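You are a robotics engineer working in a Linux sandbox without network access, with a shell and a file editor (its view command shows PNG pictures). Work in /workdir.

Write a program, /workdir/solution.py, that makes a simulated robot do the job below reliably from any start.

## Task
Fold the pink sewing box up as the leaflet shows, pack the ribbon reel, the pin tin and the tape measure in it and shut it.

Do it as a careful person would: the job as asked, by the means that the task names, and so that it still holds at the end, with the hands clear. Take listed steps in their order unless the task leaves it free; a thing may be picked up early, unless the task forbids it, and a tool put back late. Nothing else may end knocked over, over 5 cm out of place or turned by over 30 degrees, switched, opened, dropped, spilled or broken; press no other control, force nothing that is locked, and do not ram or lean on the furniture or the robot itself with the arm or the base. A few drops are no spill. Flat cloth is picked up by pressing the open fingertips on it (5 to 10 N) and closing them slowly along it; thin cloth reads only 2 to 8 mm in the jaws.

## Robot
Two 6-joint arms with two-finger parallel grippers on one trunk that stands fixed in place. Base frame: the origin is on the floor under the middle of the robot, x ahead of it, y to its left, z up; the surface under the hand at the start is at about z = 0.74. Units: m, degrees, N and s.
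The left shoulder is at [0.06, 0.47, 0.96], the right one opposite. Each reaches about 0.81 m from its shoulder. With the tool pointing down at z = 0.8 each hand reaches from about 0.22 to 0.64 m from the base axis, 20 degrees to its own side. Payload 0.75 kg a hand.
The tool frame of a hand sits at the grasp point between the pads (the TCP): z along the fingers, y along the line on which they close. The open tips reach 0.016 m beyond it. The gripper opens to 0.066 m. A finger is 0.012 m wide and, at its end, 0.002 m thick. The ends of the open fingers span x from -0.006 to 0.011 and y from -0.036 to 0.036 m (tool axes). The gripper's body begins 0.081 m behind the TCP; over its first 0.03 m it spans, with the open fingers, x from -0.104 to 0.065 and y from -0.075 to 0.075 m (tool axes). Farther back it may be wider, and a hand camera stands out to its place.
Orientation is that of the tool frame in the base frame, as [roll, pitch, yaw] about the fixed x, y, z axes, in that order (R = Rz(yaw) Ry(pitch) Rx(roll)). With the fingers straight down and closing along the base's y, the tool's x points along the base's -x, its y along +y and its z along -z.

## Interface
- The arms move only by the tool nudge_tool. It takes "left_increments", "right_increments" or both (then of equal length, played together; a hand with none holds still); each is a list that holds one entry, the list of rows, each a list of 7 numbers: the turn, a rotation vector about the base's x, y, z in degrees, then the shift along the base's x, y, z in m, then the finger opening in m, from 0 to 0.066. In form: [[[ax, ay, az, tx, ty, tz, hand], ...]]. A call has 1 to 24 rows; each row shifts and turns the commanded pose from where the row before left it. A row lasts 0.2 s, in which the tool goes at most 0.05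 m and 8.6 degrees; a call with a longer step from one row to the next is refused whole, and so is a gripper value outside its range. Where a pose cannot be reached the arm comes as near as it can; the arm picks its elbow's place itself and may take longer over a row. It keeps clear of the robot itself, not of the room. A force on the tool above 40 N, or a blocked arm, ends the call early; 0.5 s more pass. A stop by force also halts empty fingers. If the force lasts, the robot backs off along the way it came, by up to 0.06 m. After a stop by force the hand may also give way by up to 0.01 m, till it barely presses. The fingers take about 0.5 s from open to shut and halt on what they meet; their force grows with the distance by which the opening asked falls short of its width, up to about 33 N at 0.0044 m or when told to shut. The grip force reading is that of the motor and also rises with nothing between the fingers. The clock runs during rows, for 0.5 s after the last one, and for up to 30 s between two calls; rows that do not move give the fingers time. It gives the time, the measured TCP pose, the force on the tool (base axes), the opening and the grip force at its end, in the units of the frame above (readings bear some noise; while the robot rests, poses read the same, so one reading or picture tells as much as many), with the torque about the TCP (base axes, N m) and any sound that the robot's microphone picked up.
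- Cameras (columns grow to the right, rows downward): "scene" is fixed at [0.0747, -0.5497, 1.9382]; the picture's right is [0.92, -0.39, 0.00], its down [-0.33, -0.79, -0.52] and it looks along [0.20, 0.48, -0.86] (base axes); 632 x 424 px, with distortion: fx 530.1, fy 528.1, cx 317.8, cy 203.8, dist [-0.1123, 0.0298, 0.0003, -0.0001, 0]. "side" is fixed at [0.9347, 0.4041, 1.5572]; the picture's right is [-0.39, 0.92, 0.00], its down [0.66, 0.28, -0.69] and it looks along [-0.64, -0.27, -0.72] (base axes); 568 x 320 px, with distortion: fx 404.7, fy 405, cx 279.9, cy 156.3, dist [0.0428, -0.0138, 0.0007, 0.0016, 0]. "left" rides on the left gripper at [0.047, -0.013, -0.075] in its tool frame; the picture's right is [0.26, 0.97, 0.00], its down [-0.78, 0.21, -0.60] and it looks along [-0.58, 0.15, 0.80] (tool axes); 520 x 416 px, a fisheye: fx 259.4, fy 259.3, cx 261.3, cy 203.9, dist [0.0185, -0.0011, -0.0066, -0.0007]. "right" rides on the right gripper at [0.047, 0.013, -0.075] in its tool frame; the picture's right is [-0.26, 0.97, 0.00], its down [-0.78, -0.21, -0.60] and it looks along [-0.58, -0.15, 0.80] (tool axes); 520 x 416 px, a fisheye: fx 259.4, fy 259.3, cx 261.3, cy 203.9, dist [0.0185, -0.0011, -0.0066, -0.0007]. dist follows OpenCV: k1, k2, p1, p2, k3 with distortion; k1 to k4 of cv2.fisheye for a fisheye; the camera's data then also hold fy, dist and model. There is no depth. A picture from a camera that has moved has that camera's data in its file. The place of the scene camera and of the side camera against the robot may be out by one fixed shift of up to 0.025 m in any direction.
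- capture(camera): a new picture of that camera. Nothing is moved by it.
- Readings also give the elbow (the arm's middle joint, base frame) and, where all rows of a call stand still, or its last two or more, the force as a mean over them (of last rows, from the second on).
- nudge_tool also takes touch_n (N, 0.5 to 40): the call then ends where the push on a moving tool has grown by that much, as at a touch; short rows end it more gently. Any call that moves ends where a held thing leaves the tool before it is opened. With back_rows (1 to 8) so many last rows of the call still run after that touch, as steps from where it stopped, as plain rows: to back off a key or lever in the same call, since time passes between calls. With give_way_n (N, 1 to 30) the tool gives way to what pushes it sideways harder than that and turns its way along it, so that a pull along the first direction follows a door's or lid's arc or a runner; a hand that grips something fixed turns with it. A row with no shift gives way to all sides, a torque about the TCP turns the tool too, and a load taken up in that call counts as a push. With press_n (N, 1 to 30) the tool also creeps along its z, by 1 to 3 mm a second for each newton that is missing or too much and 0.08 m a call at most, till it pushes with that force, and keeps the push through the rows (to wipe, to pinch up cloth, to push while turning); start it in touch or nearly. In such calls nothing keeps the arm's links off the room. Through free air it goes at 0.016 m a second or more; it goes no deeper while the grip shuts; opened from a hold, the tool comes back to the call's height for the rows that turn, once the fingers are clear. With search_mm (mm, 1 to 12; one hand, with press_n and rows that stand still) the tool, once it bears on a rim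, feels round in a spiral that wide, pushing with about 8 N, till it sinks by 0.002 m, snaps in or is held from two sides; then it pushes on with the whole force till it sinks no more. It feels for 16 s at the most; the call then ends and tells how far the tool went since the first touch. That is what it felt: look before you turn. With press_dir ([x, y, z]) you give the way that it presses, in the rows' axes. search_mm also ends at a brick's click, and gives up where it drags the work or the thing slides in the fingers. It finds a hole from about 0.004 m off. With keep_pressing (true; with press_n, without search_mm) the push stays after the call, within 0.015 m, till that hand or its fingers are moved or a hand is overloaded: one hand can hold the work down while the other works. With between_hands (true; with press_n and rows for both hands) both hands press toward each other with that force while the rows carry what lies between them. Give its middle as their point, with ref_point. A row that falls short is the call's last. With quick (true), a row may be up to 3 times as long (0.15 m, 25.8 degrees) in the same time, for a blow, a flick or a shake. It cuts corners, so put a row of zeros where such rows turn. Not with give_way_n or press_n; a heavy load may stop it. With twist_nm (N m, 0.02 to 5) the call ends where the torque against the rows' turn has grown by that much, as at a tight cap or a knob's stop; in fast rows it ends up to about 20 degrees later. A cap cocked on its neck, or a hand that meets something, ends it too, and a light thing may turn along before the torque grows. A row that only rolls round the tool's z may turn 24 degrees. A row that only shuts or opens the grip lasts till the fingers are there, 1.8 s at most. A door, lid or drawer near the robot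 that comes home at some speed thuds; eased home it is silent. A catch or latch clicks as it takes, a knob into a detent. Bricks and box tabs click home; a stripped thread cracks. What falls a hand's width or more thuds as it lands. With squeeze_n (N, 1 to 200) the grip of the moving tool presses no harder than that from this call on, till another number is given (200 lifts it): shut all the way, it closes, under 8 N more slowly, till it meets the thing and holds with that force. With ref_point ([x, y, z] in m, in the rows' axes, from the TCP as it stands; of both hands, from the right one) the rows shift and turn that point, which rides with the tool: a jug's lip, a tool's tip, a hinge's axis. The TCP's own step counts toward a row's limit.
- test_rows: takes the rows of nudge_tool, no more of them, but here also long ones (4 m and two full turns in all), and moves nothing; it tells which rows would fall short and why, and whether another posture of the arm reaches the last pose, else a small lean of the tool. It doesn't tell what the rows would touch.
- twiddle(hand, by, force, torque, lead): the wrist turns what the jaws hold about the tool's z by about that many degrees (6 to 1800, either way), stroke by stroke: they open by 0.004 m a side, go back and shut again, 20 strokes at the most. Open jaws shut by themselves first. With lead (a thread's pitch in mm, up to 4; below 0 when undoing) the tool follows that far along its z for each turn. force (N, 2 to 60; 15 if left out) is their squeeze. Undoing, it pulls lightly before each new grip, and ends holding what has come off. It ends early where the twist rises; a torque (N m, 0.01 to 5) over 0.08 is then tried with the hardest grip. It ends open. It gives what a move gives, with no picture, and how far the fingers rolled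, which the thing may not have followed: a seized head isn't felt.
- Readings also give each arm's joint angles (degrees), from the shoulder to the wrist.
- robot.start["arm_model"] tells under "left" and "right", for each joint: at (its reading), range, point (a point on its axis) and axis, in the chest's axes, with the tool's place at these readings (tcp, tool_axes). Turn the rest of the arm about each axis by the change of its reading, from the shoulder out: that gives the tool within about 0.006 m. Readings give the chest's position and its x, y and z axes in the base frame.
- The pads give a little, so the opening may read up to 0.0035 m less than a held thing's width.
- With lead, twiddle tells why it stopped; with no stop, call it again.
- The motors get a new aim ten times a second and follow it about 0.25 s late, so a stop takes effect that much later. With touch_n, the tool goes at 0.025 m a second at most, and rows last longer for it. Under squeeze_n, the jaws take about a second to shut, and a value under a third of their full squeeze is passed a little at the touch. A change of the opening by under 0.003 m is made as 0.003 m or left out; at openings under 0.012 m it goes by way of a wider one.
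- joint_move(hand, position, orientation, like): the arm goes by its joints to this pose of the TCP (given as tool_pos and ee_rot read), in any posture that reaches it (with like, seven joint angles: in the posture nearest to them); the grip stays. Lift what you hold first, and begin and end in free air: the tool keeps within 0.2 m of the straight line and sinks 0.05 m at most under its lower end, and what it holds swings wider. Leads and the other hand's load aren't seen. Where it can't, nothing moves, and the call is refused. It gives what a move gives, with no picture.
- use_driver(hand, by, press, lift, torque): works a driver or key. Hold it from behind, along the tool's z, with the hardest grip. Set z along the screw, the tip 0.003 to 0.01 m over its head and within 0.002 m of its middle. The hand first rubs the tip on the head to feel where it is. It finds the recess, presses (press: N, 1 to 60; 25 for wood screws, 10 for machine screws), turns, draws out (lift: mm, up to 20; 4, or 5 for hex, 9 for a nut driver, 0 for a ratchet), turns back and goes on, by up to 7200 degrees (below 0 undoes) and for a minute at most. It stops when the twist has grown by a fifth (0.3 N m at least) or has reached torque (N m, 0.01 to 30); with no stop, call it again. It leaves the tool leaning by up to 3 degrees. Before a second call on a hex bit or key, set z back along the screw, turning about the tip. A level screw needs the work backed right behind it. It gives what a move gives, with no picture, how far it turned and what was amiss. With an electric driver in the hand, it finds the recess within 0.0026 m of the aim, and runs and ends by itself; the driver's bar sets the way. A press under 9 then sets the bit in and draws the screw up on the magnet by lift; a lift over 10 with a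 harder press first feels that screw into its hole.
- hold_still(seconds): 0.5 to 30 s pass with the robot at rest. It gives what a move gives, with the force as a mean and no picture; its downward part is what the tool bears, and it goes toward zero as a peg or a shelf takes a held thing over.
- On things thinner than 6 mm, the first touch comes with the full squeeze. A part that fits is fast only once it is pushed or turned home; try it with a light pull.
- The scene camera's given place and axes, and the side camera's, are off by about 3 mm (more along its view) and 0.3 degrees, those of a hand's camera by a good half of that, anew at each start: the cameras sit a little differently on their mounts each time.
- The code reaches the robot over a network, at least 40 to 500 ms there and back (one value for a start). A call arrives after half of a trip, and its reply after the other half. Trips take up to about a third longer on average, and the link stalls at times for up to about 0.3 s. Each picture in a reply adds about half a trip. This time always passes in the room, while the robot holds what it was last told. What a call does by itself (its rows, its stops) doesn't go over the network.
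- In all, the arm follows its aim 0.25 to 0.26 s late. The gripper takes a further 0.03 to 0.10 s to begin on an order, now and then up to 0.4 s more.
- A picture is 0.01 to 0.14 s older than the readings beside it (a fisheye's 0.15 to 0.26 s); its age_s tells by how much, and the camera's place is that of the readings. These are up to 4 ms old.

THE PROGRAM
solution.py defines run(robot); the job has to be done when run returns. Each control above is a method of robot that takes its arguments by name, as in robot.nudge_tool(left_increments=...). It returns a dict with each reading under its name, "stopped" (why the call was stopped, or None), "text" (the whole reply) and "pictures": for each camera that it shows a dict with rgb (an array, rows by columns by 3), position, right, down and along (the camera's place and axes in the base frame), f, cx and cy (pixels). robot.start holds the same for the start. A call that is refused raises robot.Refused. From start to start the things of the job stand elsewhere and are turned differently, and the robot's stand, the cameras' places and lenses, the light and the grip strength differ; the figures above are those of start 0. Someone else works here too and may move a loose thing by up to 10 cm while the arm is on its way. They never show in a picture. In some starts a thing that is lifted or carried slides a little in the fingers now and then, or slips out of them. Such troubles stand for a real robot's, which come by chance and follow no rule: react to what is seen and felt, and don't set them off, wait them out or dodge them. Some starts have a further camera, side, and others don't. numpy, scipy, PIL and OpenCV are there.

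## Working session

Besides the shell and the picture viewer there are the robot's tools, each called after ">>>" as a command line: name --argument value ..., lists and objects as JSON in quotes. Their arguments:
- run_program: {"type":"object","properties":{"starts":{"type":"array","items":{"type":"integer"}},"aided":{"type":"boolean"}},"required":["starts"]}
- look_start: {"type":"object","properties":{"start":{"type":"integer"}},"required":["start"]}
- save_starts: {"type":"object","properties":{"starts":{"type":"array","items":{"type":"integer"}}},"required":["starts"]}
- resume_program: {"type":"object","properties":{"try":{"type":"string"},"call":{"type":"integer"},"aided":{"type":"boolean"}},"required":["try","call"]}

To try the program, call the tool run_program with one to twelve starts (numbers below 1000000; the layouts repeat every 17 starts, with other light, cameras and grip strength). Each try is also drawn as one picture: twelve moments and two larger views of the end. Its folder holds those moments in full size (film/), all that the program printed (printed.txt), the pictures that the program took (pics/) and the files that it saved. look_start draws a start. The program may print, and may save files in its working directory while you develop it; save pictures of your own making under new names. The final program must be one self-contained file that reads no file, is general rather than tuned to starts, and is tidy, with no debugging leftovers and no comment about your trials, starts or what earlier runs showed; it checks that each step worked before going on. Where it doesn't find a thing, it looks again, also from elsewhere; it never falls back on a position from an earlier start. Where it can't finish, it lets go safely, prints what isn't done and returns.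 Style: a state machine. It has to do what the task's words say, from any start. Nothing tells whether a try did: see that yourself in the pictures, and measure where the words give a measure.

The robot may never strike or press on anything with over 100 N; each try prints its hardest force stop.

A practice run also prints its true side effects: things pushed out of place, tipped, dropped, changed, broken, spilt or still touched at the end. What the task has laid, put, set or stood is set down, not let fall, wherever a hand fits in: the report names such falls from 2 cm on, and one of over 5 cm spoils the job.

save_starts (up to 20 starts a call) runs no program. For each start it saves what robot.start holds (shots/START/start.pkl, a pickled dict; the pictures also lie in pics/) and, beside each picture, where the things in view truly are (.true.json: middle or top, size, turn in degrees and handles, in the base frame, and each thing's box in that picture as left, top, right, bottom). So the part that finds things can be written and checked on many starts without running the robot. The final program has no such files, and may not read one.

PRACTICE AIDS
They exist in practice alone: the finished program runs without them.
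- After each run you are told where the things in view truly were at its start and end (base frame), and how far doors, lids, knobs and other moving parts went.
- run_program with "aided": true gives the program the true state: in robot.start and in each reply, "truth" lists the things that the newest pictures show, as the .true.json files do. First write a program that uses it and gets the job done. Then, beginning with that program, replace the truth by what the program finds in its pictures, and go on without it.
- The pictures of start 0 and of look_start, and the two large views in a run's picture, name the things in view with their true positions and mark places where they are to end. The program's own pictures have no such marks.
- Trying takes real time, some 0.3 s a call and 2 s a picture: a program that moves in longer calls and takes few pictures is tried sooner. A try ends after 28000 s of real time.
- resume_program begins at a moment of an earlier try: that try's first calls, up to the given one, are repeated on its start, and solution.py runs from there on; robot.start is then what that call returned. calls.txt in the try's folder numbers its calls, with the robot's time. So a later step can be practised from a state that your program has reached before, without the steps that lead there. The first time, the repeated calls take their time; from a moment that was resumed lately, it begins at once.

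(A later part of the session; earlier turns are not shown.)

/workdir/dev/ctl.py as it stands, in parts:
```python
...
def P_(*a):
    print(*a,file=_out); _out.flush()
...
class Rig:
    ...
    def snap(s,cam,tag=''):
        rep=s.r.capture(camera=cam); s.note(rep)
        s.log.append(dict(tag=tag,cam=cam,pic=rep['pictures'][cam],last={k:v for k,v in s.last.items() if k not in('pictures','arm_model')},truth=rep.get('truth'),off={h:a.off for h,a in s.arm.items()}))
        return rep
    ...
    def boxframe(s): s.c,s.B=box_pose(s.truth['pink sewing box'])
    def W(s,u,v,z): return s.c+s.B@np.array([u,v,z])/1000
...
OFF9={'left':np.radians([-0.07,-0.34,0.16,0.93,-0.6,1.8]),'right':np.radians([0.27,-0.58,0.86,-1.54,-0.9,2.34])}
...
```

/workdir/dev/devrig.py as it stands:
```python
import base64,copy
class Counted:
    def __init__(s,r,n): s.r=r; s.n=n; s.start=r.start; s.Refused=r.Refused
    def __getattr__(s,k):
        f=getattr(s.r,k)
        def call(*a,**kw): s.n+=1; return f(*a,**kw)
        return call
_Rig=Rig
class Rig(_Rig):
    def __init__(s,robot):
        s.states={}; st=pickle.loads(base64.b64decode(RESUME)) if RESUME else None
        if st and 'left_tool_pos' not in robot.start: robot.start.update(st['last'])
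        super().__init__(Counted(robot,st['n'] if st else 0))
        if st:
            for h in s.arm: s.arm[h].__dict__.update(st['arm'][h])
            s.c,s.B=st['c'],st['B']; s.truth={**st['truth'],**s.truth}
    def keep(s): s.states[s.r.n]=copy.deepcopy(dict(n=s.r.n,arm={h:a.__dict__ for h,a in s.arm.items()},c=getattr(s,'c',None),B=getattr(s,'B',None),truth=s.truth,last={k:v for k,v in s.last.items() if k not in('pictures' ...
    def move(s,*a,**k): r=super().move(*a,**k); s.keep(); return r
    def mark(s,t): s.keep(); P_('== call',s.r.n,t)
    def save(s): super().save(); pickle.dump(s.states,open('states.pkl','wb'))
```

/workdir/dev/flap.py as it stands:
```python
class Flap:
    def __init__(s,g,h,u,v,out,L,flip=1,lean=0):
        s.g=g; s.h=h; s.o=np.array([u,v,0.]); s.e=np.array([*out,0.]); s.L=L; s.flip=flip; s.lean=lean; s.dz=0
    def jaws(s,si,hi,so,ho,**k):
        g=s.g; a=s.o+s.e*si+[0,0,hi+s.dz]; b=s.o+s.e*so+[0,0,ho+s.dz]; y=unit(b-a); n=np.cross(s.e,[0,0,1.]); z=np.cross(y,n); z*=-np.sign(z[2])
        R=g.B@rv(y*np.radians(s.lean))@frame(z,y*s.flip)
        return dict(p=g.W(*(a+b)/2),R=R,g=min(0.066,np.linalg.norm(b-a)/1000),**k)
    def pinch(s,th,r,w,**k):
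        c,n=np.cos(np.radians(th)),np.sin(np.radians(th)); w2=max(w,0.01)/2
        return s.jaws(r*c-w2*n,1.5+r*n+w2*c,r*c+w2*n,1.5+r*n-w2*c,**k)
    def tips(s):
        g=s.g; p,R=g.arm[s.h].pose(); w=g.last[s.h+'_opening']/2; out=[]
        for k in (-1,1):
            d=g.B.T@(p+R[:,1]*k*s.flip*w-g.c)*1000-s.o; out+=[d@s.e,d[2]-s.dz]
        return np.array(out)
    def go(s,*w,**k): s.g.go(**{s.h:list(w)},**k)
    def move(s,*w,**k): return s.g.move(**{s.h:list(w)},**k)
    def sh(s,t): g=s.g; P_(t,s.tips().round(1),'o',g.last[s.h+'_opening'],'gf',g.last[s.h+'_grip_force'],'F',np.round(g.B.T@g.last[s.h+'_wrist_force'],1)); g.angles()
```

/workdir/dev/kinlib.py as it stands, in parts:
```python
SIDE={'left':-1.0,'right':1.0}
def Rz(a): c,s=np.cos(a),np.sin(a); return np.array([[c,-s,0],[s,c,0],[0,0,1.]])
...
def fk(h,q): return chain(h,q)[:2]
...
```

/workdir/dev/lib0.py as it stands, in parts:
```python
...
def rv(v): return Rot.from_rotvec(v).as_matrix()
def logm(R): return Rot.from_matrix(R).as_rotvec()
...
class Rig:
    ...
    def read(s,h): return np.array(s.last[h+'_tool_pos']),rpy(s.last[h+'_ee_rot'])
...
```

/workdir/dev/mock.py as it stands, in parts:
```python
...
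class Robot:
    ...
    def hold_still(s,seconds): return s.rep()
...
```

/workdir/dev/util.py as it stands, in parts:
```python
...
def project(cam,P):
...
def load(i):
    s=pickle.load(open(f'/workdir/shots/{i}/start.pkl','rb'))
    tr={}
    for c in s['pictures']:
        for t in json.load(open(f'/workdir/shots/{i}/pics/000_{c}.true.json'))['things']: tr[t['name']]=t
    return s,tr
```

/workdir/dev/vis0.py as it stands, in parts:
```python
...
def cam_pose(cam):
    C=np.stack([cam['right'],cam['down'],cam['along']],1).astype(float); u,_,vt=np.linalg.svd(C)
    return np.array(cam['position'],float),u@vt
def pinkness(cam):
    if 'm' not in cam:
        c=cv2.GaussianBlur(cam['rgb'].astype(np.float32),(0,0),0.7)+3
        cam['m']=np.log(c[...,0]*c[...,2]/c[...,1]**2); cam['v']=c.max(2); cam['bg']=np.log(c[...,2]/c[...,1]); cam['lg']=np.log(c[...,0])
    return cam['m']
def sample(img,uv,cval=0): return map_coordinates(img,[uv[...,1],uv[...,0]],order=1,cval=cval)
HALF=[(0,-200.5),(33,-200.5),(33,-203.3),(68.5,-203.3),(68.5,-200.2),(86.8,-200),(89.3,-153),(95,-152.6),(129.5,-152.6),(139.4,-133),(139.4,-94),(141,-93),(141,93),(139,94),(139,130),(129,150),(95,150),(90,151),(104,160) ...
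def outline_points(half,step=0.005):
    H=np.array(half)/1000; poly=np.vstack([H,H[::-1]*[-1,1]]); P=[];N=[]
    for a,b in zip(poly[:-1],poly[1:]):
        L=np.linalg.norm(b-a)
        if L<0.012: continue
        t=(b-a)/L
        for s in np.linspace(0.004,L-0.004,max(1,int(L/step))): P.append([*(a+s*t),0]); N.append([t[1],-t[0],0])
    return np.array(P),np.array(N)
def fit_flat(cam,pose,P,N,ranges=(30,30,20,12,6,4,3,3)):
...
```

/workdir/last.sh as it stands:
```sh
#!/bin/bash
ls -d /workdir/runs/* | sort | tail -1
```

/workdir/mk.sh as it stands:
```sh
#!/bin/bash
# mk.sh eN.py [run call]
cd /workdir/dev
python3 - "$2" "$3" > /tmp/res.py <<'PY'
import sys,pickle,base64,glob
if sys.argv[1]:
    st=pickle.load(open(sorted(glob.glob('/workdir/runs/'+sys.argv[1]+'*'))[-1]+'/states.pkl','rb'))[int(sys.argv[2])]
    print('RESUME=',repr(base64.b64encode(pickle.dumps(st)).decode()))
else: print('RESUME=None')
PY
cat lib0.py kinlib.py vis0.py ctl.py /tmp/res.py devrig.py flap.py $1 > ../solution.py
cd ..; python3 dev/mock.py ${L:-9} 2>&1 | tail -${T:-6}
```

```bash
cd /workdir && cat > dev/e10.py <<'EOF'
def pin(f,a,phi,w,h=3,**k):
    c,n=np.cos(np.radians(phi)),np.sin(np.radians(phi)); w=max(w,0.5); h=h+2*max(n,0)
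    return f.jaws(-a,h,-a+w*c,h+w*n,**k)
def pump(f,a=10,N=12,top=45,D=20):
    g=f.g; h=f.h; op=lambda: g.last[h+'_opening']*1000; dn=[0,0,-D]
    f.go(pin(f,a,-2,66,h=90),pin(f,a,-2,66,h=14,step=0.02))
    f.move(pin(f,a,-2,66,h=0,step=0.004),still=2); f.sh('touch'); t=f.tips(); f.dz+=(t[1]+t[3]-3)/2
    f.move(pin(f,a,-2.6,66,F=dn,n=2),still=1); f.sh('press')
    for phi,hold in ((10,4),(top,5)):
        f.move(dict(g=0),squeeze_n=N,still=2); f.sh('squeeze'); w=op()
        p0=f.tips(); 
        for ph in ((10,) if phi==10 else (15,30,top)):
            f.move(pin(f,a,ph,op())|dict(g=0),turn=3,still=1); f.sh(f'phi{ph}')
        g.r.hold_still(seconds=hold); g.snap(h,f'phi{phi}'); f.sh('held')
        f.move(pin(f,a,5,op())|dict(g=0) if phi>20 and 0 else {}, pin(f,a,phi*0.5,66,n=3),pin(f,a,-2.6,66),still=1); f.sh('open'); g.mark('open')
    f.move(dict(g=0),squeeze_n=N,still=2); f.sh('squeeze')
    for ph in (15,30):
        f.move(pin(f,a,ph,op())|dict(g=0),turn=3,still=1); f.sh(f'phi{ph}')
    for w in (40,30,20,10,3):
        f.move(pin(f,a,30,w,n=3),still=1); f.sh(f'w{w}')
    g.snap(h,'shut')
    f.move(pin(f,a,top,3)|dict(g=0),turn=3,still=1); f.sh('top'); g.r.hold_still(seconds=8); g.snap(h,'top'); f.sh('held'); g.mark('top')
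    f.move(pin(f,a,0,3)|dict(g=0),pin(f,a,0,30,F=[0,0,0],n=3),pin(f,a,0,30,h=90),still=1); f.sh('off'); g.mark('off')
def run(robot):
    g=Rig(robot); g.boxframe(); W,O=g.W,g.O; B=g.B
    for h in OFF9: g.arm[h].off=OFF9[h]
    try:
        pump(Flap(g,'left',91.5,40,(1,0),49.5,flip=1))
    finally: g.save()
EOF
./mk.sh e10.py
```

```text
start 9 calls 22 time 43.2
```

>>> run_program --starts '[9]' --aided true

```text
start 9: the program ran to its end; ended at 75 s after 29 calls; force stops 0; side effects: none; picture: runs/016_start9/film.png
truly, at the start (base frame, m): pink sewing box middle [0.355, 0.049, 0.741], turned -3.0 degrees; ribbon reel middle [0.357, -0.297, 0.753], turned 52.0 degrees; pink sewing box inside top [0.355, 0.051, 0.743], turned -3.0 degrees; pin tin middle [0.432, -0.336, 0.753], turned 66.0 degrees; tape measure middle [0.508, -0.373, 0.753], turned 72.0 degrees; notions tray middle [0.432, -0.336, 0.744], turned 62.0 degrees; pink sewing box left side middle [0.239, 0.055, 0.741], turned to 0.0 degrees (shut 90.0, open 0.0); pink sewing box left front ear middle [0.232, -0.067, 0.741], turned to -0.0 degrees (shut 90.0, open 0.0); pink sewing box front wall middle [0.348, -0.072, 0.741], turned to -0.0 degrees (shut 90.0, open 0.0); pink sewing box wall top middle [0.347, -0.1, 0.741], turned to -0.0 degrees (shut 90.0, open 0.0); pink sewing box inner wall middle [0.346, -0.127, 0.741], turned to 0.0 degrees (shut 90.0, open 0.0); pink sewing box left back ear middle [0.245, 0.176, 0.741], turned to 0.0 degrees (shut 90.0, open 0.0); pink sewing box back wall middle [0.361, 0.17, 0.741], turned to -0.0 degrees (shut 90.0, open 0.0); pink sewing box right side middle [0.471, 0.043, 0.741], turned to 0.0 degrees (shut 90.0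, open 0.0); pink sewing box right front ear middle [0.464, -0.079, 0.741], turned to -0.0 degrees (shut 90.0, open 0.0); pink sewing box right back ear middle [0.476, 0.164, 0.741], turned to 0.0 degrees (shut 90.0, open 0.0)
truly, at the end (base frame, m): pink sewing box middle [0.337, 0.048, 0.742], turned -3.0 degrees; ribbon reel middle [0.357, -0.297, 0.753], turned 52.0 degrees; pink sewing box inside top [0.337, 0.049, 0.743], turned -3.0 degrees; pin tin middle [0.432, -0.336, 0.753], turned 66.0 degrees; tape measure middle [0.508, -0.373, 0.753], turned 72.0 degrees; pink sewing box right side middle [0.453, 0.042, 0.741], turned to -0.0 degrees (shut 90.0, open 0.0); pink sewing box right back ear middle [0.459, 0.163, 0.742], turned to 0.4 degrees (shut 90.0, open 0.0); pink sewing box back wall middle [0.343, 0.169, 0.741], turned to -0.0 degrees (shut 90.0, open 0.0); pink sewing box right front ear middle [0.448, -0.08, 0.742], turned to 0.1 degrees (shut 90.0, open 0.0); sewing box leaflet middle [0.679, 0.109, 0.873], turned -106.0 degrees; pink sewing box right lid wing middle [0.454, 0.283, 0.742], turned to 0.0 degrees (shut 90.0, open 0.0); pink sewing box front wall middle [0.332, -0.074, 0.742], turned to 0.0 degrees (shut 90.0, open 0.0); pink sewing box wall top middle [0.331, -0.101, 0.742], turned to 0.0 degrees (shut 90.0, open 0.0); pink sewing box lid middle [0.348, 0.285, 0.741], turned to -0.0 degrees (shut 90.0, open 0.0); pink sewing box left side middle [0.221, 0.053, 0.742], turned to 0.0 degrees (shut 90.0, open 0.0); pink sewing box left back ear middle [0.227, 0.173, 0.742], turned to 0.0 degrees (shut 90.0, open 0.0)
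truly, parts that move: pink sewing box left side turns from 90 (shut) to 0 (open) degrees: 0 at the start, 0 to 0 on the way, 0 at the end; pink sewing box left front ear turns from 90 (shut) to 0 (open) degrees: -0 at the start, -0 to -0 on the way, -0 at the end; pink sewing box front wall turns from 90 (shut) to 0 (open) degrees: -0 at the start, -0 to 0.2 on the way, 0 at the end; pink sewing box wall top turns from 90 (shut) to 0 (open) degrees: -0 at the start, -0 to -0 on the way, 0 at the end; pink sewing box inner wall turns from 90 (shut) to 0 (open) degrees: 0 at the start, 0 to 0 on the way, -0 at the end; pink sewing box left back ear turns from 90 (shut) to 0 (open) degrees: 0 at the start, 0 to 0 on the way, 0 at the end; pink sewing box back wall turns from 90 (shut) to 0 (open) degrees: -0 at the start, -0 to 0.1 on the way, -0 at the end; pink sewing box right side turns from 90 (shut) to 0 (open) degrees: 0 at the start, 0 to 0.2 on the way, -0 at the end
```

```bash
cd /workdir && cat runs/016_start9/out.txt | head -40
```

```text
touch [-11.4   3.9  54.6   1.4] o 0.066 gf 0.1 F [-0.3  1.8 10.8]
    {} [0.355, 0.049, 0.741] -3.0 0
press [-11.2   2.9  54.4  -0. ] o 0.0657 gf 0.0 F [-5.   4.6 20.2]
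    {} [0.355, 0.049, 0.741] -3.0 0
squeeze [-8.6  2.8 51.8  0. ] o 0.0605 gf 10.8 F [ 5.8 -4.5 21.4]
    {} [0.357, 0.049, 0.741] -3.0 0
phi10 [-6.5  3.  30.2  8.8] o 0.0372 gf 0.4 F [ 5.1 -3.6  5.9]
    {} [0.355, 0.05, 0.741] -2.0 0
held [-6.5  3.  30.2  8.8] o 0.0372 gf 0.4 F [ 5.1 -3.6  5.9]
    {} [0.363, 0.048, 0.741] -2.0 0
open [-9.1  3.  56.5  0.2] o 0.0657 gf 0.1 F [-10.3  11.7  21.2]
    {} [0.346, 0.051, 0.741] -2.0 0
== call 9 open
squeeze [-3.8  2.8 45.2 -0. ] o 0.049 gf 9.3 F [-6.9  6.3 26.1]
    {} [0.35, 0.05, 0.741] -2.0 0
phi15 [-4.6  2.8 18.3  8.5] o 0.0236 gf 0.8 F [ 6.  -7.3  7.9]
    {} [0.348, 0.05, 0.742] -2.0 0
phi30 [-3.7  2.5 -3.7  2.5] o 0.0 gf 0.0 F [10.7 -9.3  5.1]
    {} [0.349, 0.051, 0.741] -2.0 0
phi45 [-5.1  2.7 -5.1  2.7] o 0.0 gf 0.1 F [ 9.5 -0.7 19.6]
    {} [0.347, 0.051, 0.741] -2.0 0
held [-5.1  2.7 -5.1  2.7] o 0.0 gf 0.1 F [ 9.5 -0.7 19.6]
    {} [0.347, 0.051, 0.741] -2.0 0
open [-12.9   3.1  51.8  -0.2] o 0.0648 gf 0.0 F [-18.2  15.4  23.9]
    {} [0.339, 0.051, 0.742] -2.0 0
== call 16 open
squeeze [-2.6  2.8 40.7  0.2] o 0.0434 gf 11.0 F [-3.9  3.1 26.8]
    {} [0.345, 0.05, 0.741] -3.0 0
phi15 [-4.4  2.6 14.5  7.4] o 0.0195 gf 0.1 F [ 8.4 -8.4  9.6]
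    {} [0.343, 0.05, 0.741] -2.0 0
phi30 [-5.   2.7 -5.   2.7] o 0.0 gf 8.6 F [10.7 -9.4  5. ]
    {} [0.343, 0.053, 0.741] -3.0 0
w40 [-10.7   2.9  22.6  22.1] o 0.0384 gf 0.0 F [-6.4  9.1 21.4]
    {} [0.337, 0.053, 0.741] -2.0 0
w30 [-11.4   3.   13.1  16.9] o 0.0282 gf 0.1 F [10.9 -8.4  7.5]
    {} [0.337, 0.053, 0.741] -3.0 0
w20 [-11.2   3.1   4.8  12.1] o 0.0183 gf 0.0 F [ 9.6 -7.1  7.6]
    {} [0.337, 0.053, 0.741] -2.0 0
w10 [-11.8   3.3  -4.    7.7] o 0.009 gf 0.1 F [ 7.2 -4.8  7.7]
    {} [0.336, 0.053, 0.741] -2.0 0
```

```bash
cd /workdir && cat > dev/e10.py <<'EOF'
def edge(f,th,d,w,lift=0,gap=0,**k):
    """outer tip d below the edge of the flap at th, inner tip on the card w away"""
    a=np.radians(th); E=np.array([f.L*np.cos(a)+1.5*np.sin(a)+gap,1.5+f.L*np.sin(a)-1.5*np.cos(a)])
    phi=np.arcsin(np.clip((E[1]-3)/np.hypot(w,d),-1,1))-np.arctan2(d,w); c,n=np.cos(phi),np.sin(phi)
    o=E+d*np.array([n,-c]); i=o-w*np.array([c,n]); f.phi=np.degrees(phi); f.a=-i[0]; up=lift+2*max(n,0)
    return f.jaws(i[0],i[1]+up,o[0],o[1]+up,**k)
def pump(f,D=20):
    g=f.g; h=f.h; op=lambda: g.last[h+'_opening']*1000; dn=[0,0,-D]
    f.go(edge(f,0,0,66,90,3),edge(f,0,0,66,12,3,step=0.02))
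    f.move(edge(f,0,0,66,-3,3,step=0.004),still=2); f.sh('touch'); t=f.tips(); f.dz+=(t[1]+t[3]-3)/2
    f.move(edge(f,0,0,66,0,3,F=dn,n=2),still=1); f.sh('press')
    for th,w in ((0,59),(4,56),(8,53),(12,50),(16,47)):
        f.move(edge(f,th,0,w,n=2),still=1); f.sh(f'th{th} w{w} phi{f.phi:.0f} a{f.a:.0f}')
    g.r.hold_still(seconds=4); g.snap(h,'c1'); f.sh('held'); g.mark('c1')
    f.move(edge(f,8,0,52,n=2),dict(F=[0,0,0]),edge(f,0,0,66,10,3),still=1); f.sh('open'); g.snap(h,'open'); g.mark('open')
def run(robot):
    g=Rig(robot); g.boxframe(); W,O=g.W,g.O; B=g.B
    for h in OFF9: g.arm[h].off=OFF9[h]
    try:
        pump(Flap(g,'left',91.5,40,(1,0),49.5,flip=1))
        g.move(left=[dict(p=W(100,40,90))]); g.snap('scene'); g.boxframe()
        pump(Flap(g,'left',86,250,(1,0),40.5,flip=1))
    finally: g.save()
EOF
./mk.sh e10.py
```

```text
start 9 calls 22 time 36.2
```

>>> run_program --starts '[9]' --aided true

```text
start 9: the program ran to its end; ended at 45 s after 30 calls; force stops 0; side effects: none; picture: runs/017_start9/film.png
truly, at the start (base frame, m): pink sewing box middle [0.355, 0.049, 0.741], turned -3.0 degrees; ribbon reel middle [0.357, -0.297, 0.753], turned 52.0 degrees; pink sewing box inside top [0.355, 0.051, 0.743], turned -3.0 degrees; pin tin middle [0.432, -0.336, 0.753], turned 66.0 degrees; tape measure middle [0.508, -0.373, 0.753], turned 72.0 degrees; notions tray middle [0.432, -0.336, 0.744], turned 62.0 degrees; pink sewing box left side middle [0.239, 0.055, 0.741], turned to 0.0 degrees (shut 90.0, open 0.0); pink sewing box left front ear middle [0.232, -0.067, 0.741], turned to -0.0 degrees (shut 90.0, open 0.0); pink sewing box front wall middle [0.348, -0.072, 0.741], turned to -0.0 degrees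 (shut 90.0, open 0.0); pink sewing box wall top middle [0.347, -0.1, 0.741], turned to -0.0 degrees (shut 90.0, open 0.0); pink sewing box inner wall middle [0.346, -0.127, 0.741], turned to 0.0 degrees (shut 90.0, open 0.0); pink sewing box left back ear middle [0.245, 0.176, 0.741], turned to 0.0 degrees (shut 90.0, open 0.0); pink sewing box back wall middle [0.361, 0.17, 0.741], turned to -0.0 degrees (shut 90.0, open 0.0); pink sewing box right side middle [0.471, 0.043, 0.741], turned to 0.0 degrees (shut 90.0, open 0.0); pink sewing box right front ear middle [0.464, -0.079, 0.741], turned to -0.0 degrees (shut 90.0, open 0.0); pink sewing box right back ear middle [0.476, 0.164, 0.741], turned to 0.0 degrees (shut 90.0, open 0.0)
truly, at the end (base frame, m): pink sewing box middle [0.343, 0.05, 0.742], turned -2.0 degrees; ribbon reel middle [0.357, -0.297, 0.753], turned 52.0 degrees; pink sewing box inside top [0.343, 0.052, 0.743], turned -2.0 degrees; pin tin middle [0.432, -0.336, 0.753], turned 66.0 degrees; tape measure middle [0.508, -0.373, 0.753], turned 72.0 degrees; pink sewing box right lid wing middle [0.456, 0.287, 0.742], turned to 0.8 degrees (shut 90.0, open 0.0); pink sewing box lid middle [0.35, 0.287, 0.741], turned to 0.0 degrees (shut 90.0, open 0.0); pink sewing box right back ear middle [0.462, 0.167, 0.742], turned to 0.0 degrees (shut 90.0, open 0.0); pink sewing box lid flap middle [0.353, 0.399, 0.742], turned to 0.1 degrees (shut 90.0, open 0.0); pink sewing box back wall middle [0.346, 0.171, 0.742], turned to -0.0 degrees (shut 90.0, open 0.0); pink sewing box left lid wing middle [0.244, 0.294, 0.742], turned to 0.1 degrees (shut 90.0, open 0.0); pink sewing box right side middle [0.459, 0.047, 0.742], turned to 0.5 degrees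 (shut 90.0, open 0.0); pink sewing box left back ear middle [0.23, 0.174, 0.742], turned to 0.1 degrees (shut 90.0, open 0.0); notions tray middle [0.432, -0.336, 0.744], turned 62.0 degrees; sewing box leaflet middle [0.679, 0.109, 0.873], turned -106.0 degrees; yellow fish t-shirt middle [0.68, 0.48, 0.772], its own corners (two of the hem, then the upper outer ends) [[0.663, 0.471, 0.761], [0.683, 0.465, 0.741], [0.697, 0.541, 0.741], [0.707, 0.376, 0.748]], the middle of its top edge [0.743, 0.478, 0.741], 19% lying open
truly, parts that move: pink sewing box left side turns from 90 (shut) to 0 (open) degrees: 0 at the start, 0 to 0 on the way, 0 at the end; pink sewing box left front ear turns from 90 (shut) to 0 (open) degrees: -0 at the start, -0 to -0 on the way, -0 at the end; pink sewing box front wall turns from 90 (shut) to 0 (open) degrees: -0 at the start, -0 to -0 on the way, 0 at the end; pink sewing box wall top turns from 90 (shut) to 0 (open) degrees: -0 at the start, -0 to -0 on the way, -0 at the end; pink sewing box inner wall turns from 90 (shut) to 0 (open) degrees: 0 at the start, 0 to 0 on the way, -0 at the end; pink sewing box left back ear turns from 90 (shut) to 0 (open) degrees: 0 at the start, 0 to 0.1 on the way, 0.1 at the end; pink sewing box back wall turns from 90 (shut) to 0 (open) degrees: -0 at the start, -0.1 to -0 on the way, -0 at the end; pink sewing box right side turns from 90 (shut) to 0 (open) degrees: 0 at the start, 0 to 8 on the way, 0.5 at the end
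```

```bash
cd /workdir && cat $(./last.sh)/out.txt | paste - - | cut -c1-200
```

```text
touch [-12.7   4.   53.3   1.6] o 0.066 gf 0.0 F [-11.7   9.4   7.5]	    {} [0.356, 0.048, 0.741] -3.0 0
press [-13.7   2.7  51.9   0. ] o 0.0657 gf 0.1 F [ 9.2 -7.7  3.3]	    {} [0.355, 0.049, 0.741] -3.0 0
th0 w59 phi-3 a9 [-10.5   2.8  50.2  -0. ] o 0.0608 gf 6.1 F [-6.1  5.9 18.4]	    {} [0.355, 0.049, 0.741] -3.0 0
th4 w56 phi0 a7 [-10.4   2.9  47.6   3.4] o 0.058 gf 6.4 F [ 16.6 -13.    8.4]	    {'rs': 3.7} [0.353, 0.05, 0.741] -3.0 0
th8 w53 phi4 a4 [-10.1   2.6  47.5   6.6] o 0.0577 gf 14.2 F [ 13.  -10.8   9.6]	    {'rs': 8.0} [0.353, 0.05, 0.741] -3.0 0
th12 w50 phi8 a1 [-6.1  2.9 42.7  9.4] o 0.0493 gf 0.1 F [10.4 -9.5 10.3]	    {} [0.349, 0.051, 0.741] -3.0 0
th16 w47 phi13 a-2 [-5.6  2.8 39.9 12.4] o 0.0465 gf 0.1 F [ 5.7 -7.6 12.5]	    {} [0.349, 0.051, 0.741] -3.0 0
held [-5.6  2.8 39.9 12.4] o 0.0465 gf 0.1 F [ 5.7 -7.6 12.5]	    {} [0.349, 0.051, 0.741] -3.0 0
== call 12 c1	open [-14.5  13.2  50.9  10.7] o 0.0654 gf 0.1 F [-15.6  12.7   2.6]
    {} [0.347, 0.05, 0.742] -3.0 0	== call 14 open
touch [-22.3   4.6  43.6   1.9] o 0.066 gf 1.5 F [-0.7  1.5 11.7]	    {} [0.347, 0.05, 0.742] -3.0 0
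press [-22.2   2.9  43.4   0.1] o 0.0657 gf 1.0 F [ 7.4 -2.3  3.9]	    {} [0.347, 0.05, 0.742] -3.0 0
th0 w59 phi-3 a18 [-19.6   2.9  41.7   0.1] o 0.0614 gf 7.2 F [-6.7  3.  18.5]	    {} [0.346, 0.05, 0.742] -3.0 0
th4 w56 phi-0 a15 [-20.7   3.2  39.1   3. ] o 0.0598 gf 10.8 F [14.4 -5.1  6.6]	    {'rlw': 3.9} [0.346, 0.051, 0.742] -2.0 0
th8 w53 phi3 a13 [-16.9   2.8  36.1   4.9] o 0.053 gf 0.1 F [10.5 -3.4  7.9]	    {'rlw': 0.8} [0.344, 0.05, 0.742] -2.0 0
th12 w50 phi6 a10 [-16.8   2.9  33.2   7.4] o 0.0502 gf 0.3 F [ 7.1 -2.4 11.7]	    {'rlw': 0.8} [0.344, 0.05, 0.742] -2.0 0
th16 w47 phi10 a7 [-16.2   2.7  31.    9.8] o 0.0477 gf 1.6 F [ 2.2 -2.5 14.5]	    {'rlw': 0.8} [0.344, 0.05, 0.742] -2.0 0
held [-16.2   2.7  31.    9.8] o 0.0477 gf 1.6 F [ 2.2 -2.5 14.5]	    {'rlw': 0.8} [0.344, 0.05, 0.742] -2.0 0
== call 28 c1	open [-22.5  13.3  43.5  10.3] o 0.066 gf 0.0 F [-11.1   3.3   3.1]
    {'rlw': 0.8} [0.343, 0.05, 0.742] -2.0 0	== call 30 open
```

```bash
cd /workdir && cat dev/an7.py; cat dev/e4.py 2>/dev/null | head -30; ls runs/006_start9; python3 - <<'EOF'
import pickle
s=pickle.load(open('shots/9/start.pkl','rb'))
for c,p in s['pictures'].items(): print(c,{k:v for k,v in p.items() if k!='rgb'})
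print(s['text'][:300])
import os; print(sorted(os.listdir('shots'),key=int))
EOF
```

```text
for f in ('lib0','kinlib','vis0'): exec(open(f'/workdir/dev/{f}.py').read())
from scipy.optimize import least_squares
np.set_printoptions(precision=1,suppress=True,linewidth=220,formatter={'float':lambda x:f'{x:5.2f}'})
def grav(h,q):
    P,R,A,O=chain(h,q); E,W=O[2],O[3]; S=O[0]
    pts=[(S+0.7*(E-S),0.8,2),(E+0.4*(W-E),0.8,3),(W+0.09*R[:,2]-0.01*R[:,0],0.8,6)]
    t=np.zeros(6)
    for p,m,n in pts: t[:n]+=np.cross(A[:n],p-O[:n])@np.array([0,0,-9.81*m])
    return t
P,N=outline_points(HALF)
for run in ('003_start9','003_start26','003_start15'):
    log=pickle.load(open(f'/workdir/runs/{run}/log.pkl','rb')); D={'left':[],'right':[]}
    for l in log:
        cam=l['pic']; t=[t for t in l['truth'] if t['name']=='pink sewing box']
        if t: c,B=box_pose(t[0])
        o,C=cam_pose(cam); (o2,C2),n,r=fit_flat(cam,(B.T@(o-c),B.T@C),P,N)
        h=l['cam']; p,R=np.array(l['last'][h+'_tool_pos']),rpy(l['last'][h+'_ee_rot']); q=qread(l['last'],h)
        if n>60 and r<0.4 and abs(q[4])>0.15: D[h].append((cam,q,R.T@(o-p),R.T@C,grav(h,q),{'8':1,'9':-1}.get(l['tag'][-1],0)))
    for h in D:
        def res(x,use):
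            x=x*use; out=[]
            for cam,q,co,cC,G,sg in D[h]:
                p,R=fk(h,q+np.radians(x[:6]+x[12:18]*G+x[18:24]*sg)); o=p+R@(co+x[6:9]/1000); C=R@rv(np.radians(x[9:12]))@cC
                Q,n,t=cam['obs']; B2=Rz(np.radians(x[26]))@B
                out.append(((project(cam,Q,(B2.T@(o-c-[x[24]/1000,x[25]/1000,0]),B2.T@C))-t)*n).sum(1)[::2])
            return np.concatenate(out+[x[6:9]/1.5*2,x[9:12]/0.15*2,x[12:24]*0.5,x[24:26]/0.3*2,x[26:]/0.3*2])
        for name,idx in (('off',[*range(12),24,25,26]),('flex',[*range(18),24,25,26]),('all',range(27))):
            use=np.zeros(27); use[list(idx)]=1
            r=least_squares(res,np.zeros(27),args=(use,),max_nfev=12); x=r.x*use
            print(run[4:],h,name,round(r.fun.std(),2),x[:6],'cam',x[6:12], *(('flex',x[13:17]) if name!='off' else ()),*(('back',x[18:24]) if name=='all' else ()))
def run(robot):
    g=Rig(robot); g.boxframe(); W,O=g.W,g.O; B=g.B
    for h in OFF9: g.arm[h].off=OFF9[h]
    def side(sg,lean,top):
        R=B@Ry(np.radians(sg*lean))@B.T@O(30,-90,90)
        y=33*np.sign((R[:,1]@B[:,0])*sg)
        x=6*np.sign(-R[2,0])
        def f(u,z,**k): return dict(at(W(sg*u,-40,z),R,y,x),**k)
        g.go(right=[f(152,70,g=0.066),f(152,12)]); g.show('pre',['right'])
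        g.move(right=[f(152,-1,step=0.004)],still=2); g.show('down',['right'])
        g.move(right=[f(138,-1,step=0.004)],still=2); g.show('in',['right']); g.angles(); g.snap('right','in')
        for th,r in [(10,46.5),(20,46),(35,45),(50,40),(70,35),(90,35)]+[(t,35) for t in top]:
            a=np.radians(th); g.move(right=[f(91.5+r*np.cos(a)+1.5*np.sin(a),r*np.sin(a),step=0.004)],still=1); g.show(f'th{th}',['right']); g.angles()
            if th in (20,70): g.snap('right',f'th{th}')
            if th>=90:
                g.move(right=[f(135,35,step=0.01)],still=3); g.angles('released'); g.snap('right',f'rel{th}')
        g.move(right=[f(140,90)])
    try:
        g.go(left=[dict(p=W(0,70,100),R=O(35,90,0),g=0),dict(p=W(0,70,12))]); g.move(left=[dict(p=W(0,70,3),step=0.004),dict(F=[0,0,-10],n=2)],still=2); g.show('hold',['left'])
        side(1,15,(110,130,150))
        side(-1,15,(135,))
        g.snap('scene'); robot.hold_still(seconds=10); g.snap('side'); g.angles('later')
    finally: g.save()
calls.txt
data.pkl
film
film.png
out.txt
pics
printed.txt
solution.py
scene {'position': array([0.2945, 0.7876, 1.3327]), 'right': array([-0.9907, -0.1358,  0.    ]), 'down': array([-0.0794,  0.5789, -0.8116]), 'along': array([ 0.1102, -0.804 , -0.5843]), 'f': 392.5, 'cx': 317.8, 'cy': 203.8, 'fy': 391.0, 'dist': array([-1.123e-01,  2.980e-02,  3.000e-04, -1.000e-04,  0.000e+00]), 'model': 'radial', 'age_s': 0.038}
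right {'position': array([ 0.3019, -0.3182,  1.0705]), 'right': array([ 0.2534,  0.9673, -0.006 ]), 'down': array([ 0.7834, -0.2016,  0.5879]), 'along': array([ 0.5675, -0.1536, -0.8089]), 'f': 259.4, 'cx': 261.3, 'cy': 203.9, 'fy': 259.3, 'dist': array([ 0.0185, -0.0011, -0.0066, -0.0007]), 'model': 'fisheye', 'age_s': 0.212}
left {'position': array([ 0.244 , -0.0086,  1.1077]), 'right': array([-0.2568,  0.9663,  0.017 ]), 'down': array([0.7799, 0.1968, 0.5942]), 'along': array([ 0.5709,  0.1659, -0.8041]), 'f': 259.4, 'cx': 261.3, 'cy': 203.9, 'fy': 259.3, 'dist': array([ 0.0185, -0.0011, -0.0066, -0.0007]), 'model': 'fisheye', 'age_s': 0.202}
side {'position': array([0.1852, 1.8828, 1.9247]), 'right': array([-0.9937, -0.1123,  0.    ]), 'down': array([-0.0559,  0.4951, -0.867 ]), 'along': array([ 0.0973, -0.8615, -0.4983]), 'f': 430.7, 'cx': 279.9, 'cy': 156.3, 'fy': 431.0, 'dist': array([ 0.0428, -0.0138,  0.0007,  0.0016,  0.    ]), 'model': 'radial', 'age_s': 0.042}
time_s: 0.0
left_tool_pos: [0.2899, 0.0044, 1.033]
left_ee_rot: [179.2, -0.4, -180.0]
left_wrist_force: [1.0, 1.0, -0.2]
left_moment: [-0.03, -0.02, -0.02]
left_opening: 0.066
left_grip_force: 0.2
left_joint angles: [63.7, 37.9, 0.0, 38.0, 0.0, 105.0, 63.6]
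left_elbow: [0.162, 0.262, 1.1599]
right_t
['0', '1', '2', '3', '4', '5', '6', '7', '8', '9', '10', '11', '12', '13', '14', '15', '16']
```

```bash
cd /workdir && time python3 dev/an7.py; cat runs/003_start9/solution.py | sed -n '/^def run/,$p'
```

```text
start9 left off 0.78 [-0.07 -0.34  0.16  0.93 -0.60  1.80] cam [ 2.01  0.09 -2.44  0.04 -0.26 -0.00]
start9 left flex 0.74 [-0.13 -1.85  0.67  0.80 -0.73  1.87] cam [ 1.18 -0.30 -0.64  0.09 -0.15  0.00] flex [ 0.19 -0.01 -0.55  0.02]
start9 left all 0.69 [-0.19 -2.02  0.96  0.90 -0.79  1.94] cam [ 1.23 -0.73 -0.48  0.01 -0.15  0.00] flex [ 0.18 -0.03 -0.46  0.03] back [ 0.09  0.19 -0.20 -0.01  0.03  0.05]
start9 right off 0.59 [ 0.27 -0.58  0.86 -1.54 -0.90  2.34] cam [ 0.40  1.40  0.30  0.16 -0.12 -0.01]
start9 right flex 0.52 [ 0.36 -0.78  1.37 -1.64 -1.08  2.44] cam [ 0.30  1.42  0.07  0.32 -0.11 -0.01] flex [ 0.03 -0.18 -1.24  0.67]
start9 right all 0.46 [ 0.45 -0.56  1.41 -1.67 -1.06  2.30] cam [-0.20  1.01 -0.37  0.37 -0.09 -0.01] flex [ 0.02 -0.26 -0.99  1.01] back [-0.08  0.02 -0.06 -0.00  0.12  0.03]
start26 left off 0.68 [-0.07 -0.32  0.13  0.84 -0.57  1.90] cam [ 3.38 -1.42 -2.79  0.07 -0.27  0.00]
start26 left flex 0.63 [-0.15 -1.58  0.56  0.77 -0.62  1.89] cam [ 2.61 -1.85 -1.44  0.09 -0.20  0.01] flex [ 0.17 -0.03 -0.33 -0.14]
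start26 left all 0.59 [-0.20 -1.72  0.77  0.86 -0.66  1.96] cam [ 2.70 -2.23 -1.33  0.02 -0.20  0.01] flex [ 0.16 -0.04 -0.26 -0.12] back [ 0.09  0.16 -0.17 -0.01  0.01  0.05]
start26 right off 0.58 [ 0.28 -0.39  0.65 -1.45 -0.83  2.43] cam [ 1.48  0.67  1.46  0.07 -0.12 -0.00]
start26 right flex 0.52 [ 0.36 -0.58  1.13 -1.56 -1.02  2.54] cam [ 1.47  0.72  1.25  0.23 -0.11 -0.00] flex [ 0.03 -0.17 -1.30  0.61]
start26 right all 0.43 [ 0.47 -0.12  1.17 -1.58 -1.01  2.37] cam [ 0.84  0.12  0.55  0.28 -0.08  0.00] flex [-0.01 -0.27 -0.89  1.02] back [-0.09  0.00 -0.05 -0.02  0.14  0.04]
start15 left off 0.58 [ 0.22 -0.50  0.47 -0.31 -1.08 -4.18] cam [ 0.58 -0.49 -1.79 -0.01 -0.18  0.00]
start15 left flex 0.55 [ 0.16 -1.08  0.77 -0.24 -1.05 -4.22] cam [ 0.33 -0.65 -1.18 -0.05 -0.16  0.00] flex [ 0.08 -0.06  0.12  0.07]
start15 left all 0.5 [ 0.07 -1.20  1.00 -0.14 -1.03 -4.11] cam [ 0.37 -0.76 -0.54 -0.07 -0.17  0.01] flex [ 0.07 -0.10  0.32  0.18] back [ 0.10 -0.00 -0.04  0.00 -0.03 -0.00]
start15 right off 0.72 [ 0.00  0.72 -0.83 -2.20  2.86  0.38] cam [-0.64  1.05 -0.97  0.20  0.10 -0.01]
start15 right flex 0.7 [ 0.00  0.47 -1.01 -2.20  2.81  0.48] cam [-0.54  1.34 -0.68  0.26  0.09 -0.01] flex [ 0.03  0.07 -0.29  0.17]
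start15 right all 0.57 [ 0.15  2.14 -0.65 -2.43  2.87  0.34] cam [-1.12  0.81 -2.27  0.26  0.16 -0.01] flex [-0.15 -0.18 -0.85  0.18] back [-0.12 -0.10  0.10  0.04  0.03  0.00]
def run(robot):
    g=Rig(robot); rng=np.random.default_rng(1)
    b=g.truth['pink sewing box']; c=np.array(b['centre']); yaw=np.radians(b['yaw'])
    U=np.array([np.cos(yaw),np.sin(yaw),0]); V=np.array([-U[1],U[0],0]); Z=np.array([0,0,1.])
    data=[]; H=('left','right')
    def rec(tag): data.append((tag,dict(g.cmd),{k:v for k,v in g.last.items() if k not in('pictures','arm_model','truth')}))
    rec('start')
    def pose(u,v,z,tilt,az,roll):
        R=Rz(yaw)@rv(np.radians(tilt)*np.array([np.sin(np.radians(az)),-np.cos(np.radians(az)),0]))@Rz(np.radians(roll))@frame(-Z,[0,1,0])
        return c+u*U+v*V+z*Z,R
    sets=[(pose(0.0,0.22,0.2,10,-90,0),pose(0.0,-0.14,0.2,25,90,0)),
          (pose(0.0,0.1,0.12,40,-90,0),pose(0.0,-0.1,0.12,40,90,0)),
          (pose(0.03,0.15,0.15,35,-60,-60),pose(0.03,-0.12,0.15,35,60,60)),
          (pose(0.05,0.2,0.1,20,-20,-30),pose(0.05,-0.15,0.1,30,30,30)),
          (pose(0.0,0.1,0.1,55,-80,-80),pose(0.0,-0.06,0.1,55,80,80)),
          (pose(-0.03,0.2,0.25,5,-80,30),pose(-0.03,-0.16,0.25,15,80,-30))]
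    for k,ps in enumerate(sets):
        q0={h:ik(h,*p) for h,p in zip(H,ps)}
        print(k,{h:None if q is None else np.degrees(q) for h,q in q0.items()})
        if any(q is None for q in q0.values()): continue
        g.move(left=[ps[0]],right=[ps[1]],still=3); rec(f'{k}go'); print(g.last['text'].split('\n')[-1]); g.show(f'{k}')
        for h in H: g.snap(h,f'{k}a')
        for j in range(10):
            d=np.radians(rng.choice([-1,1],6)*rng.uniform(1.5,3.5,6)) if j<8 else np.radians([3,3,3,3,3,3])*(1 if j==8 else -1)
            g.move(left=[fk('left',q0['left']+d)],right=[fk('right',q0['right']+d)],step=0.015,turn=3,still=3); rec(f'{k}_{j}')
            if j>=8:
                for h in H: g.snap(h,f'{k}_{j}')
    g.save(); pickle.dump(data,open('data.pkl','wb'))
real	0m8.575s
user	0m12.803s
sys	0m0.274s
```

```bash
cd /workdir && cat > dev/cal.py <<'EOF'
from scipy.optimize import least_squares
TABLE=0.74
def top_view(cam,pose,xs,ys,z):
    X,Y=np.meshgrid(xs,ys); uv=project(cam,np.stack([X,Y,np.full_like(X,z)],-1),pose); m=pinkness(cam)
    seen=sample(cam['v'],uv)>60
    return np.where(seen,np.where((sample(m,uv)>0.15)&(sample(cam['bg'],uv)>-0.15),1.,-1.),0).astype(np.float32)
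def locate_blank(cams):
    res=0.006; xs=np.arange(-0.1,1.0,res); ys=np.arange(-0.6,0.95,res)
    M=sum(top_view(c,cam_pose(c),xs,ys,TABLE+0.003) for c in cams).clip(-1,1)
    H=np.array(HALF)/1000; poly=np.vstack([H,H[::-1]*[-1,1]]); n=70; best=(-1e9,)
    for yaw in np.radians(np.arange(-180,180,3)):
        T=np.zeros((2*n+1,2*n+1),np.uint8); cv2.fillPoly(T,[np.round((poly@Rz(yaw)[:2,:2].T/res+n)*16).astype(np.int32)],1,shift=4)
        K=2.*T-cv2.dilate(T,np.ones((15,15),np.uint8)); S=cv2.filter2D(M,-1,K.astype(np.float32),borderType=cv2.BORDER_CONSTANT)
        j,i=np.unravel_index(S.argmax(),S.shape); best=max(best,(S[j,i]/np.abs(K).sum(),xs[i],ys[j],yaw))
    return best
def pose_info(cam,pose):
    Q,n,t=cam['obs']; o,C=pose; u0=project(cam,Q,pose); J=[]
    for j in range(6):
        e=np.zeros(6); e[j]=1e-5; J.append(((project(cam,Q,(o+e[:3],rv(e[3:])@C))-u0)*n).sum(1)/1e-5)
    J=np.array(J).T; return J.T@J/2.0**2
class Calib:
    def __init__(s,g):
        s.g=g; s.views=[]; s.x={h:np.zeros(12) for h in g.arm}; s.boxes=[]; s.PN=outline_points(HALF)
    def camera(s,h,q,mount,x=None):
        x=s.x[h] if x is None else x; p,R=fk(h,q+x[:6]); return p+R@(mount[0]+x[6:9]),R@rv(x[9:12])@mount[1]
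    def look(s,h,tag=''):
        g=s.g; cam=g.snap(h,tag)['pictures'][h]; q=g.arm[h].q; p,R=fk(h,q); o,C=cam_pose(cam); mount=(R.T@(o-p),R.T@C)
        o,C=s.camera(h,q,mount); pose,n,r=fit_flat(cam,(g.B.T@(o-g.c),g.B.T@C),*s.PN)
        P_('  look',h,tag,n,round(r,2))
        if n<50 or r>0.6: return False
        cov=np.linalg.inv(pose_info(cam,pose)+np.eye(6))+np.diag([0.0008]*3+[0.002]*3)**2
        s.views.append((h,q.copy(),mount,pose,np.linalg.cholesky(np.linalg.inv(cov)).T,len(s.boxes)-1)); s.solve(); return True
    def moved(s,x,y,yaw): s.boxes.append(np.array([x,y,yaw])); s.place()
    def place(s): b=s.boxes[-1]; s.g.c=np.array([b[0],b[1],TABLE]); s.g.B=Rz(b[2])
    def solve(s):
        sig=np.array([*np.radians([0.4,0.8,0.8,2,2,3]),*[0.0017]*3,*[0.003]*3]); b0=np.ravel(s.boxes)
        def res(z):
            x={'left':z[:12],'right':z[12:24]}; b=z[24:].reshape(-1,3); out=[z[:12]/sig,z[12:24]/sig,(z[24:]-b0)/0.2]
            for h,q,mount,(o,C),Wt,k in s.views:
                o2,C2=s.camera(h,q,mount,x[h]); B=Rz(b[k,2]); out.append(Wt@np.r_[B.T@(o2-[*b[k,:2],TABLE])-o,logm(B.T@C2@C.T)])
            return np.concatenate(out)
        r=least_squares(res,np.r_[s.x['left'],s.x['right'],b0],x_scale=0.01,loss='soft_l1',f_scale=3); z=r.x; s.res=r.fun
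        s.x={'left':z[:12],'right':z[12:24]}; s.boxes=list(z[24:].reshape(-1,3)); s.place()
        for h,a in s.g.arm.items(): a.off=s.x[h][:6].copy()
def aim(h,target,tilt,az,roll,dist):
    """hand pose whose camera looks at the target from dist away"""
    az=np.radians(az); R=rv(np.radians(tilt)*np.array([-np.sin(az),np.cos(az),0]))@Rz(np.radians(roll))@np.diag([-1.,1,-1])
    along=R@[-0.58,-0.15*SIDE[h],0.80]
    return dict(p=target-along*dist-R@[0.047,0.013*SIDE[h],-0.091],R=R)
VIEWS={'left':[((0,150),10,90,0,0.36),((0,200),15,90,-70,0.3),((0,60),30,110,70,0.27),((0,-40),40,100,-40,0.27),((0,230),25,170,10,0.27)],
       'right':[((0,-60),30,-115,0,0.36),((0,-90),45,-110,70,0.27),((0,-120),45,-120,-60,0.25),((0,-40),20,-120,50,0.33)]}
def calibrate(g):
    cal=Calib(g); pics=g.r.start['pictures']; sc,x,y,yaw=locate_blank([pics['scene']]); cal.moved(x,y,yaw); P_('rough',sc,x,y,np.degrees(yaw))
    for h in g.arm: cal.look(h,'start')
    return cal
EOF
cat > /tmp/t1.py <<'EOF'
import sys; sys.path.insert(0,'/workdir/dev')
import os; os.chdir('/tmp')
for f in ('lib0','kinlib','vis0','ctl','cal'): exec(open(f'/workdir/dev/{f}.py').read())
from util import load
for i in range(17):
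    st,tr=load(i); t=time.time(); sc,x,y,yaw=locate_blank([st['pictures']['scene']]); b=tr['pink sewing box']
    s=f"{i} {sc:.2f} {(x-b['centre'][0])*1000:.0f} {(y-b['centre'][1])*1000:.0f} {np.degrees(yaw)-b['yaw']:.0f} {time.time()-t:.1f}s"
    c,B=np.array([x,y,.74]),Rz(yaw)
    for h in ('scene','left','right'):
        cam=st['pictures'][h]; o,C=cam_pose(cam); pose,n,r=fit_flat(cam,(B.T@(o-c),B.T@C),*outline_points(HALF)); s+=f' | {h} {n} {r:.2f}'
    l=tr.get('sewing box leaflet',{}); T=tr['notions tray']
    print(s,'| L',np.round(st['left_tool_pos'],2),'R',np.round(st['right_tool_pos'],2),'leaf',l.get('centre'),l.get('yaw'),'tray',T['centre'][:2],T['yaw'])
print(l)
EOF
python3 /tmp/t1.py
```

```text
0 0.86 -20 -5 0 0.4s | scene 277 0.12 | left 205 0.21 | right 90 0.07 | L [0.37 0.2  1.03] R [ 0.37 -0.19  0.98] leaf None None tray [0.443, -0.184] -49.0
1 0.94 -12 12 -1 0.3s | scene 305 0.18 | left 258 0.21 | right 66 0.09 | L [0.28 0.07 1.07] R [ 0.35 -0.22  1.04] leaf None None tray [0.548, -0.222] 117.0
2 0.64 -24 11 -2 0.3s | scene 254 0.19 | left 224 0.18 | right 79 0.09 | L [0.35 0.06 1.04] R [ 0.4  -0.29  1.07] leaf None None tray [0.431, -0.272] -101.0
3 0.94 -4 11 -1 0.3s | scene 305 0.18 | left 239 0.16 | right 71 0.06 | L [0.29 0.04 1.05] R [ 0.36 -0.22  1.01] leaf None None tray [0.428, -0.283] -50.0
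4 0.80 24 -6 1 0.3s | scene 244 0.18 | left 222 0.21 | right 51 0.04 | L [0.29 0.04 1.07] R [ 0.42 -0.36  1.01] leaf None None tray [0.373, -0.303] -44.0
5 0.77 -5 -10 -0 0.3s | scene 204 0.13 | left 190 0.27 | right 96 0.07 | L [ 0.29 -0.01  0.94] R [ 0.33 -0.33  1.06] leaf None None tray [0.37, -0.313] 74.0
6 0.93 -13 -15 -1 0.3s | scene 307 0.19 | left 239 0.18 | right 122 0.10 | L [0.3  0.18 1.07] R [ 0.27 -0.1   1.06] leaf None None tray [0.435, -0.164] 65.0
7 0.83 -17 -2 2 0.3s | scene 263 0.16 | left 241 0.19 | right 79 0.10 | L [0.35 0.02 0.97] R [ 0.44 -0.35  1.01] leaf None None tray [0.495, -0.3] 140.0
8 0.88 1 11 0 0.3s | scene 269 0.15 | left 236 0.20 | right 112 0.09 | L [0.35 0.06 1.04] R [ 0.34 -0.29  1.06] leaf None None tray [0.376, -0.305] -157.0
9 0.91 13 23 -0 0.3s | scene 308 0.21 | left 246 0.17 | right 87 0.12 | L [0.29 0.   1.03] R [ 0.35 -0.33  1.  ] leaf None None tray [0.432, -0.336] 62.0
10 0.95 11 -7 -0 0.3s | scene 307 0.17 | left 242 0.16 | right 84 0.09 | L [0.28 0.07 1.07] R [ 0.43 -0.22  0.98] leaf None None tray [0.546, -0.225] 85.0
11 0.94 11 1 -1 0.3s | scene 303 0.21 | left 239 0.20 | right 107 0.12 | L [0.39 0.14 0.95] R [ 0.32 -0.16  1.05] leaf None None tray [0.419, -0.179] 87.0
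12 0.71 -12 -6 -1 0.3s | scene 228 0.14 | left 241 0.20 | right 60 0.14 | L [0.34 0.1  0.98] R [ 0.41 -0.25  0.98] leaf None None tray [0.408, -0.264] -167.0
13 0.83 0 12 -1 0.3s | scene 246 0.16 | left 199 0.18 | right 103 0.09 | L [0.34 0.09 1.02] R [ 0.32 -0.16  1.07] leaf None None tray [0.42, -0.264] -41.0
14 0.93 -14 13 1 0.3s | scene 306 0.17 | left 254 0.15 | right 92 0.13 | L [0.28 0.07 1.06] R [ 0.32 -0.15  1.06] leaf None None tray [0.393, -0.173] 104.0
15 0.93 6 -4 -1 0.3s | scene 291 0.13 | left 249 0.24 | right 68 0.08 | L [0.29 0.05 1.04] R [ 0.42 -0.4   1.02] leaf None None tray [0.409, -0.272] -76.0
16 0.85 6 3 0 0.3s | scene 227 0.18 | left 127 0.13 | right 37 0.06 | L [0.46 0.29 0.99] R [ 0.28 -0.07  0.95] leaf None None tray [0.434, -0.118] -123.0
{}
```

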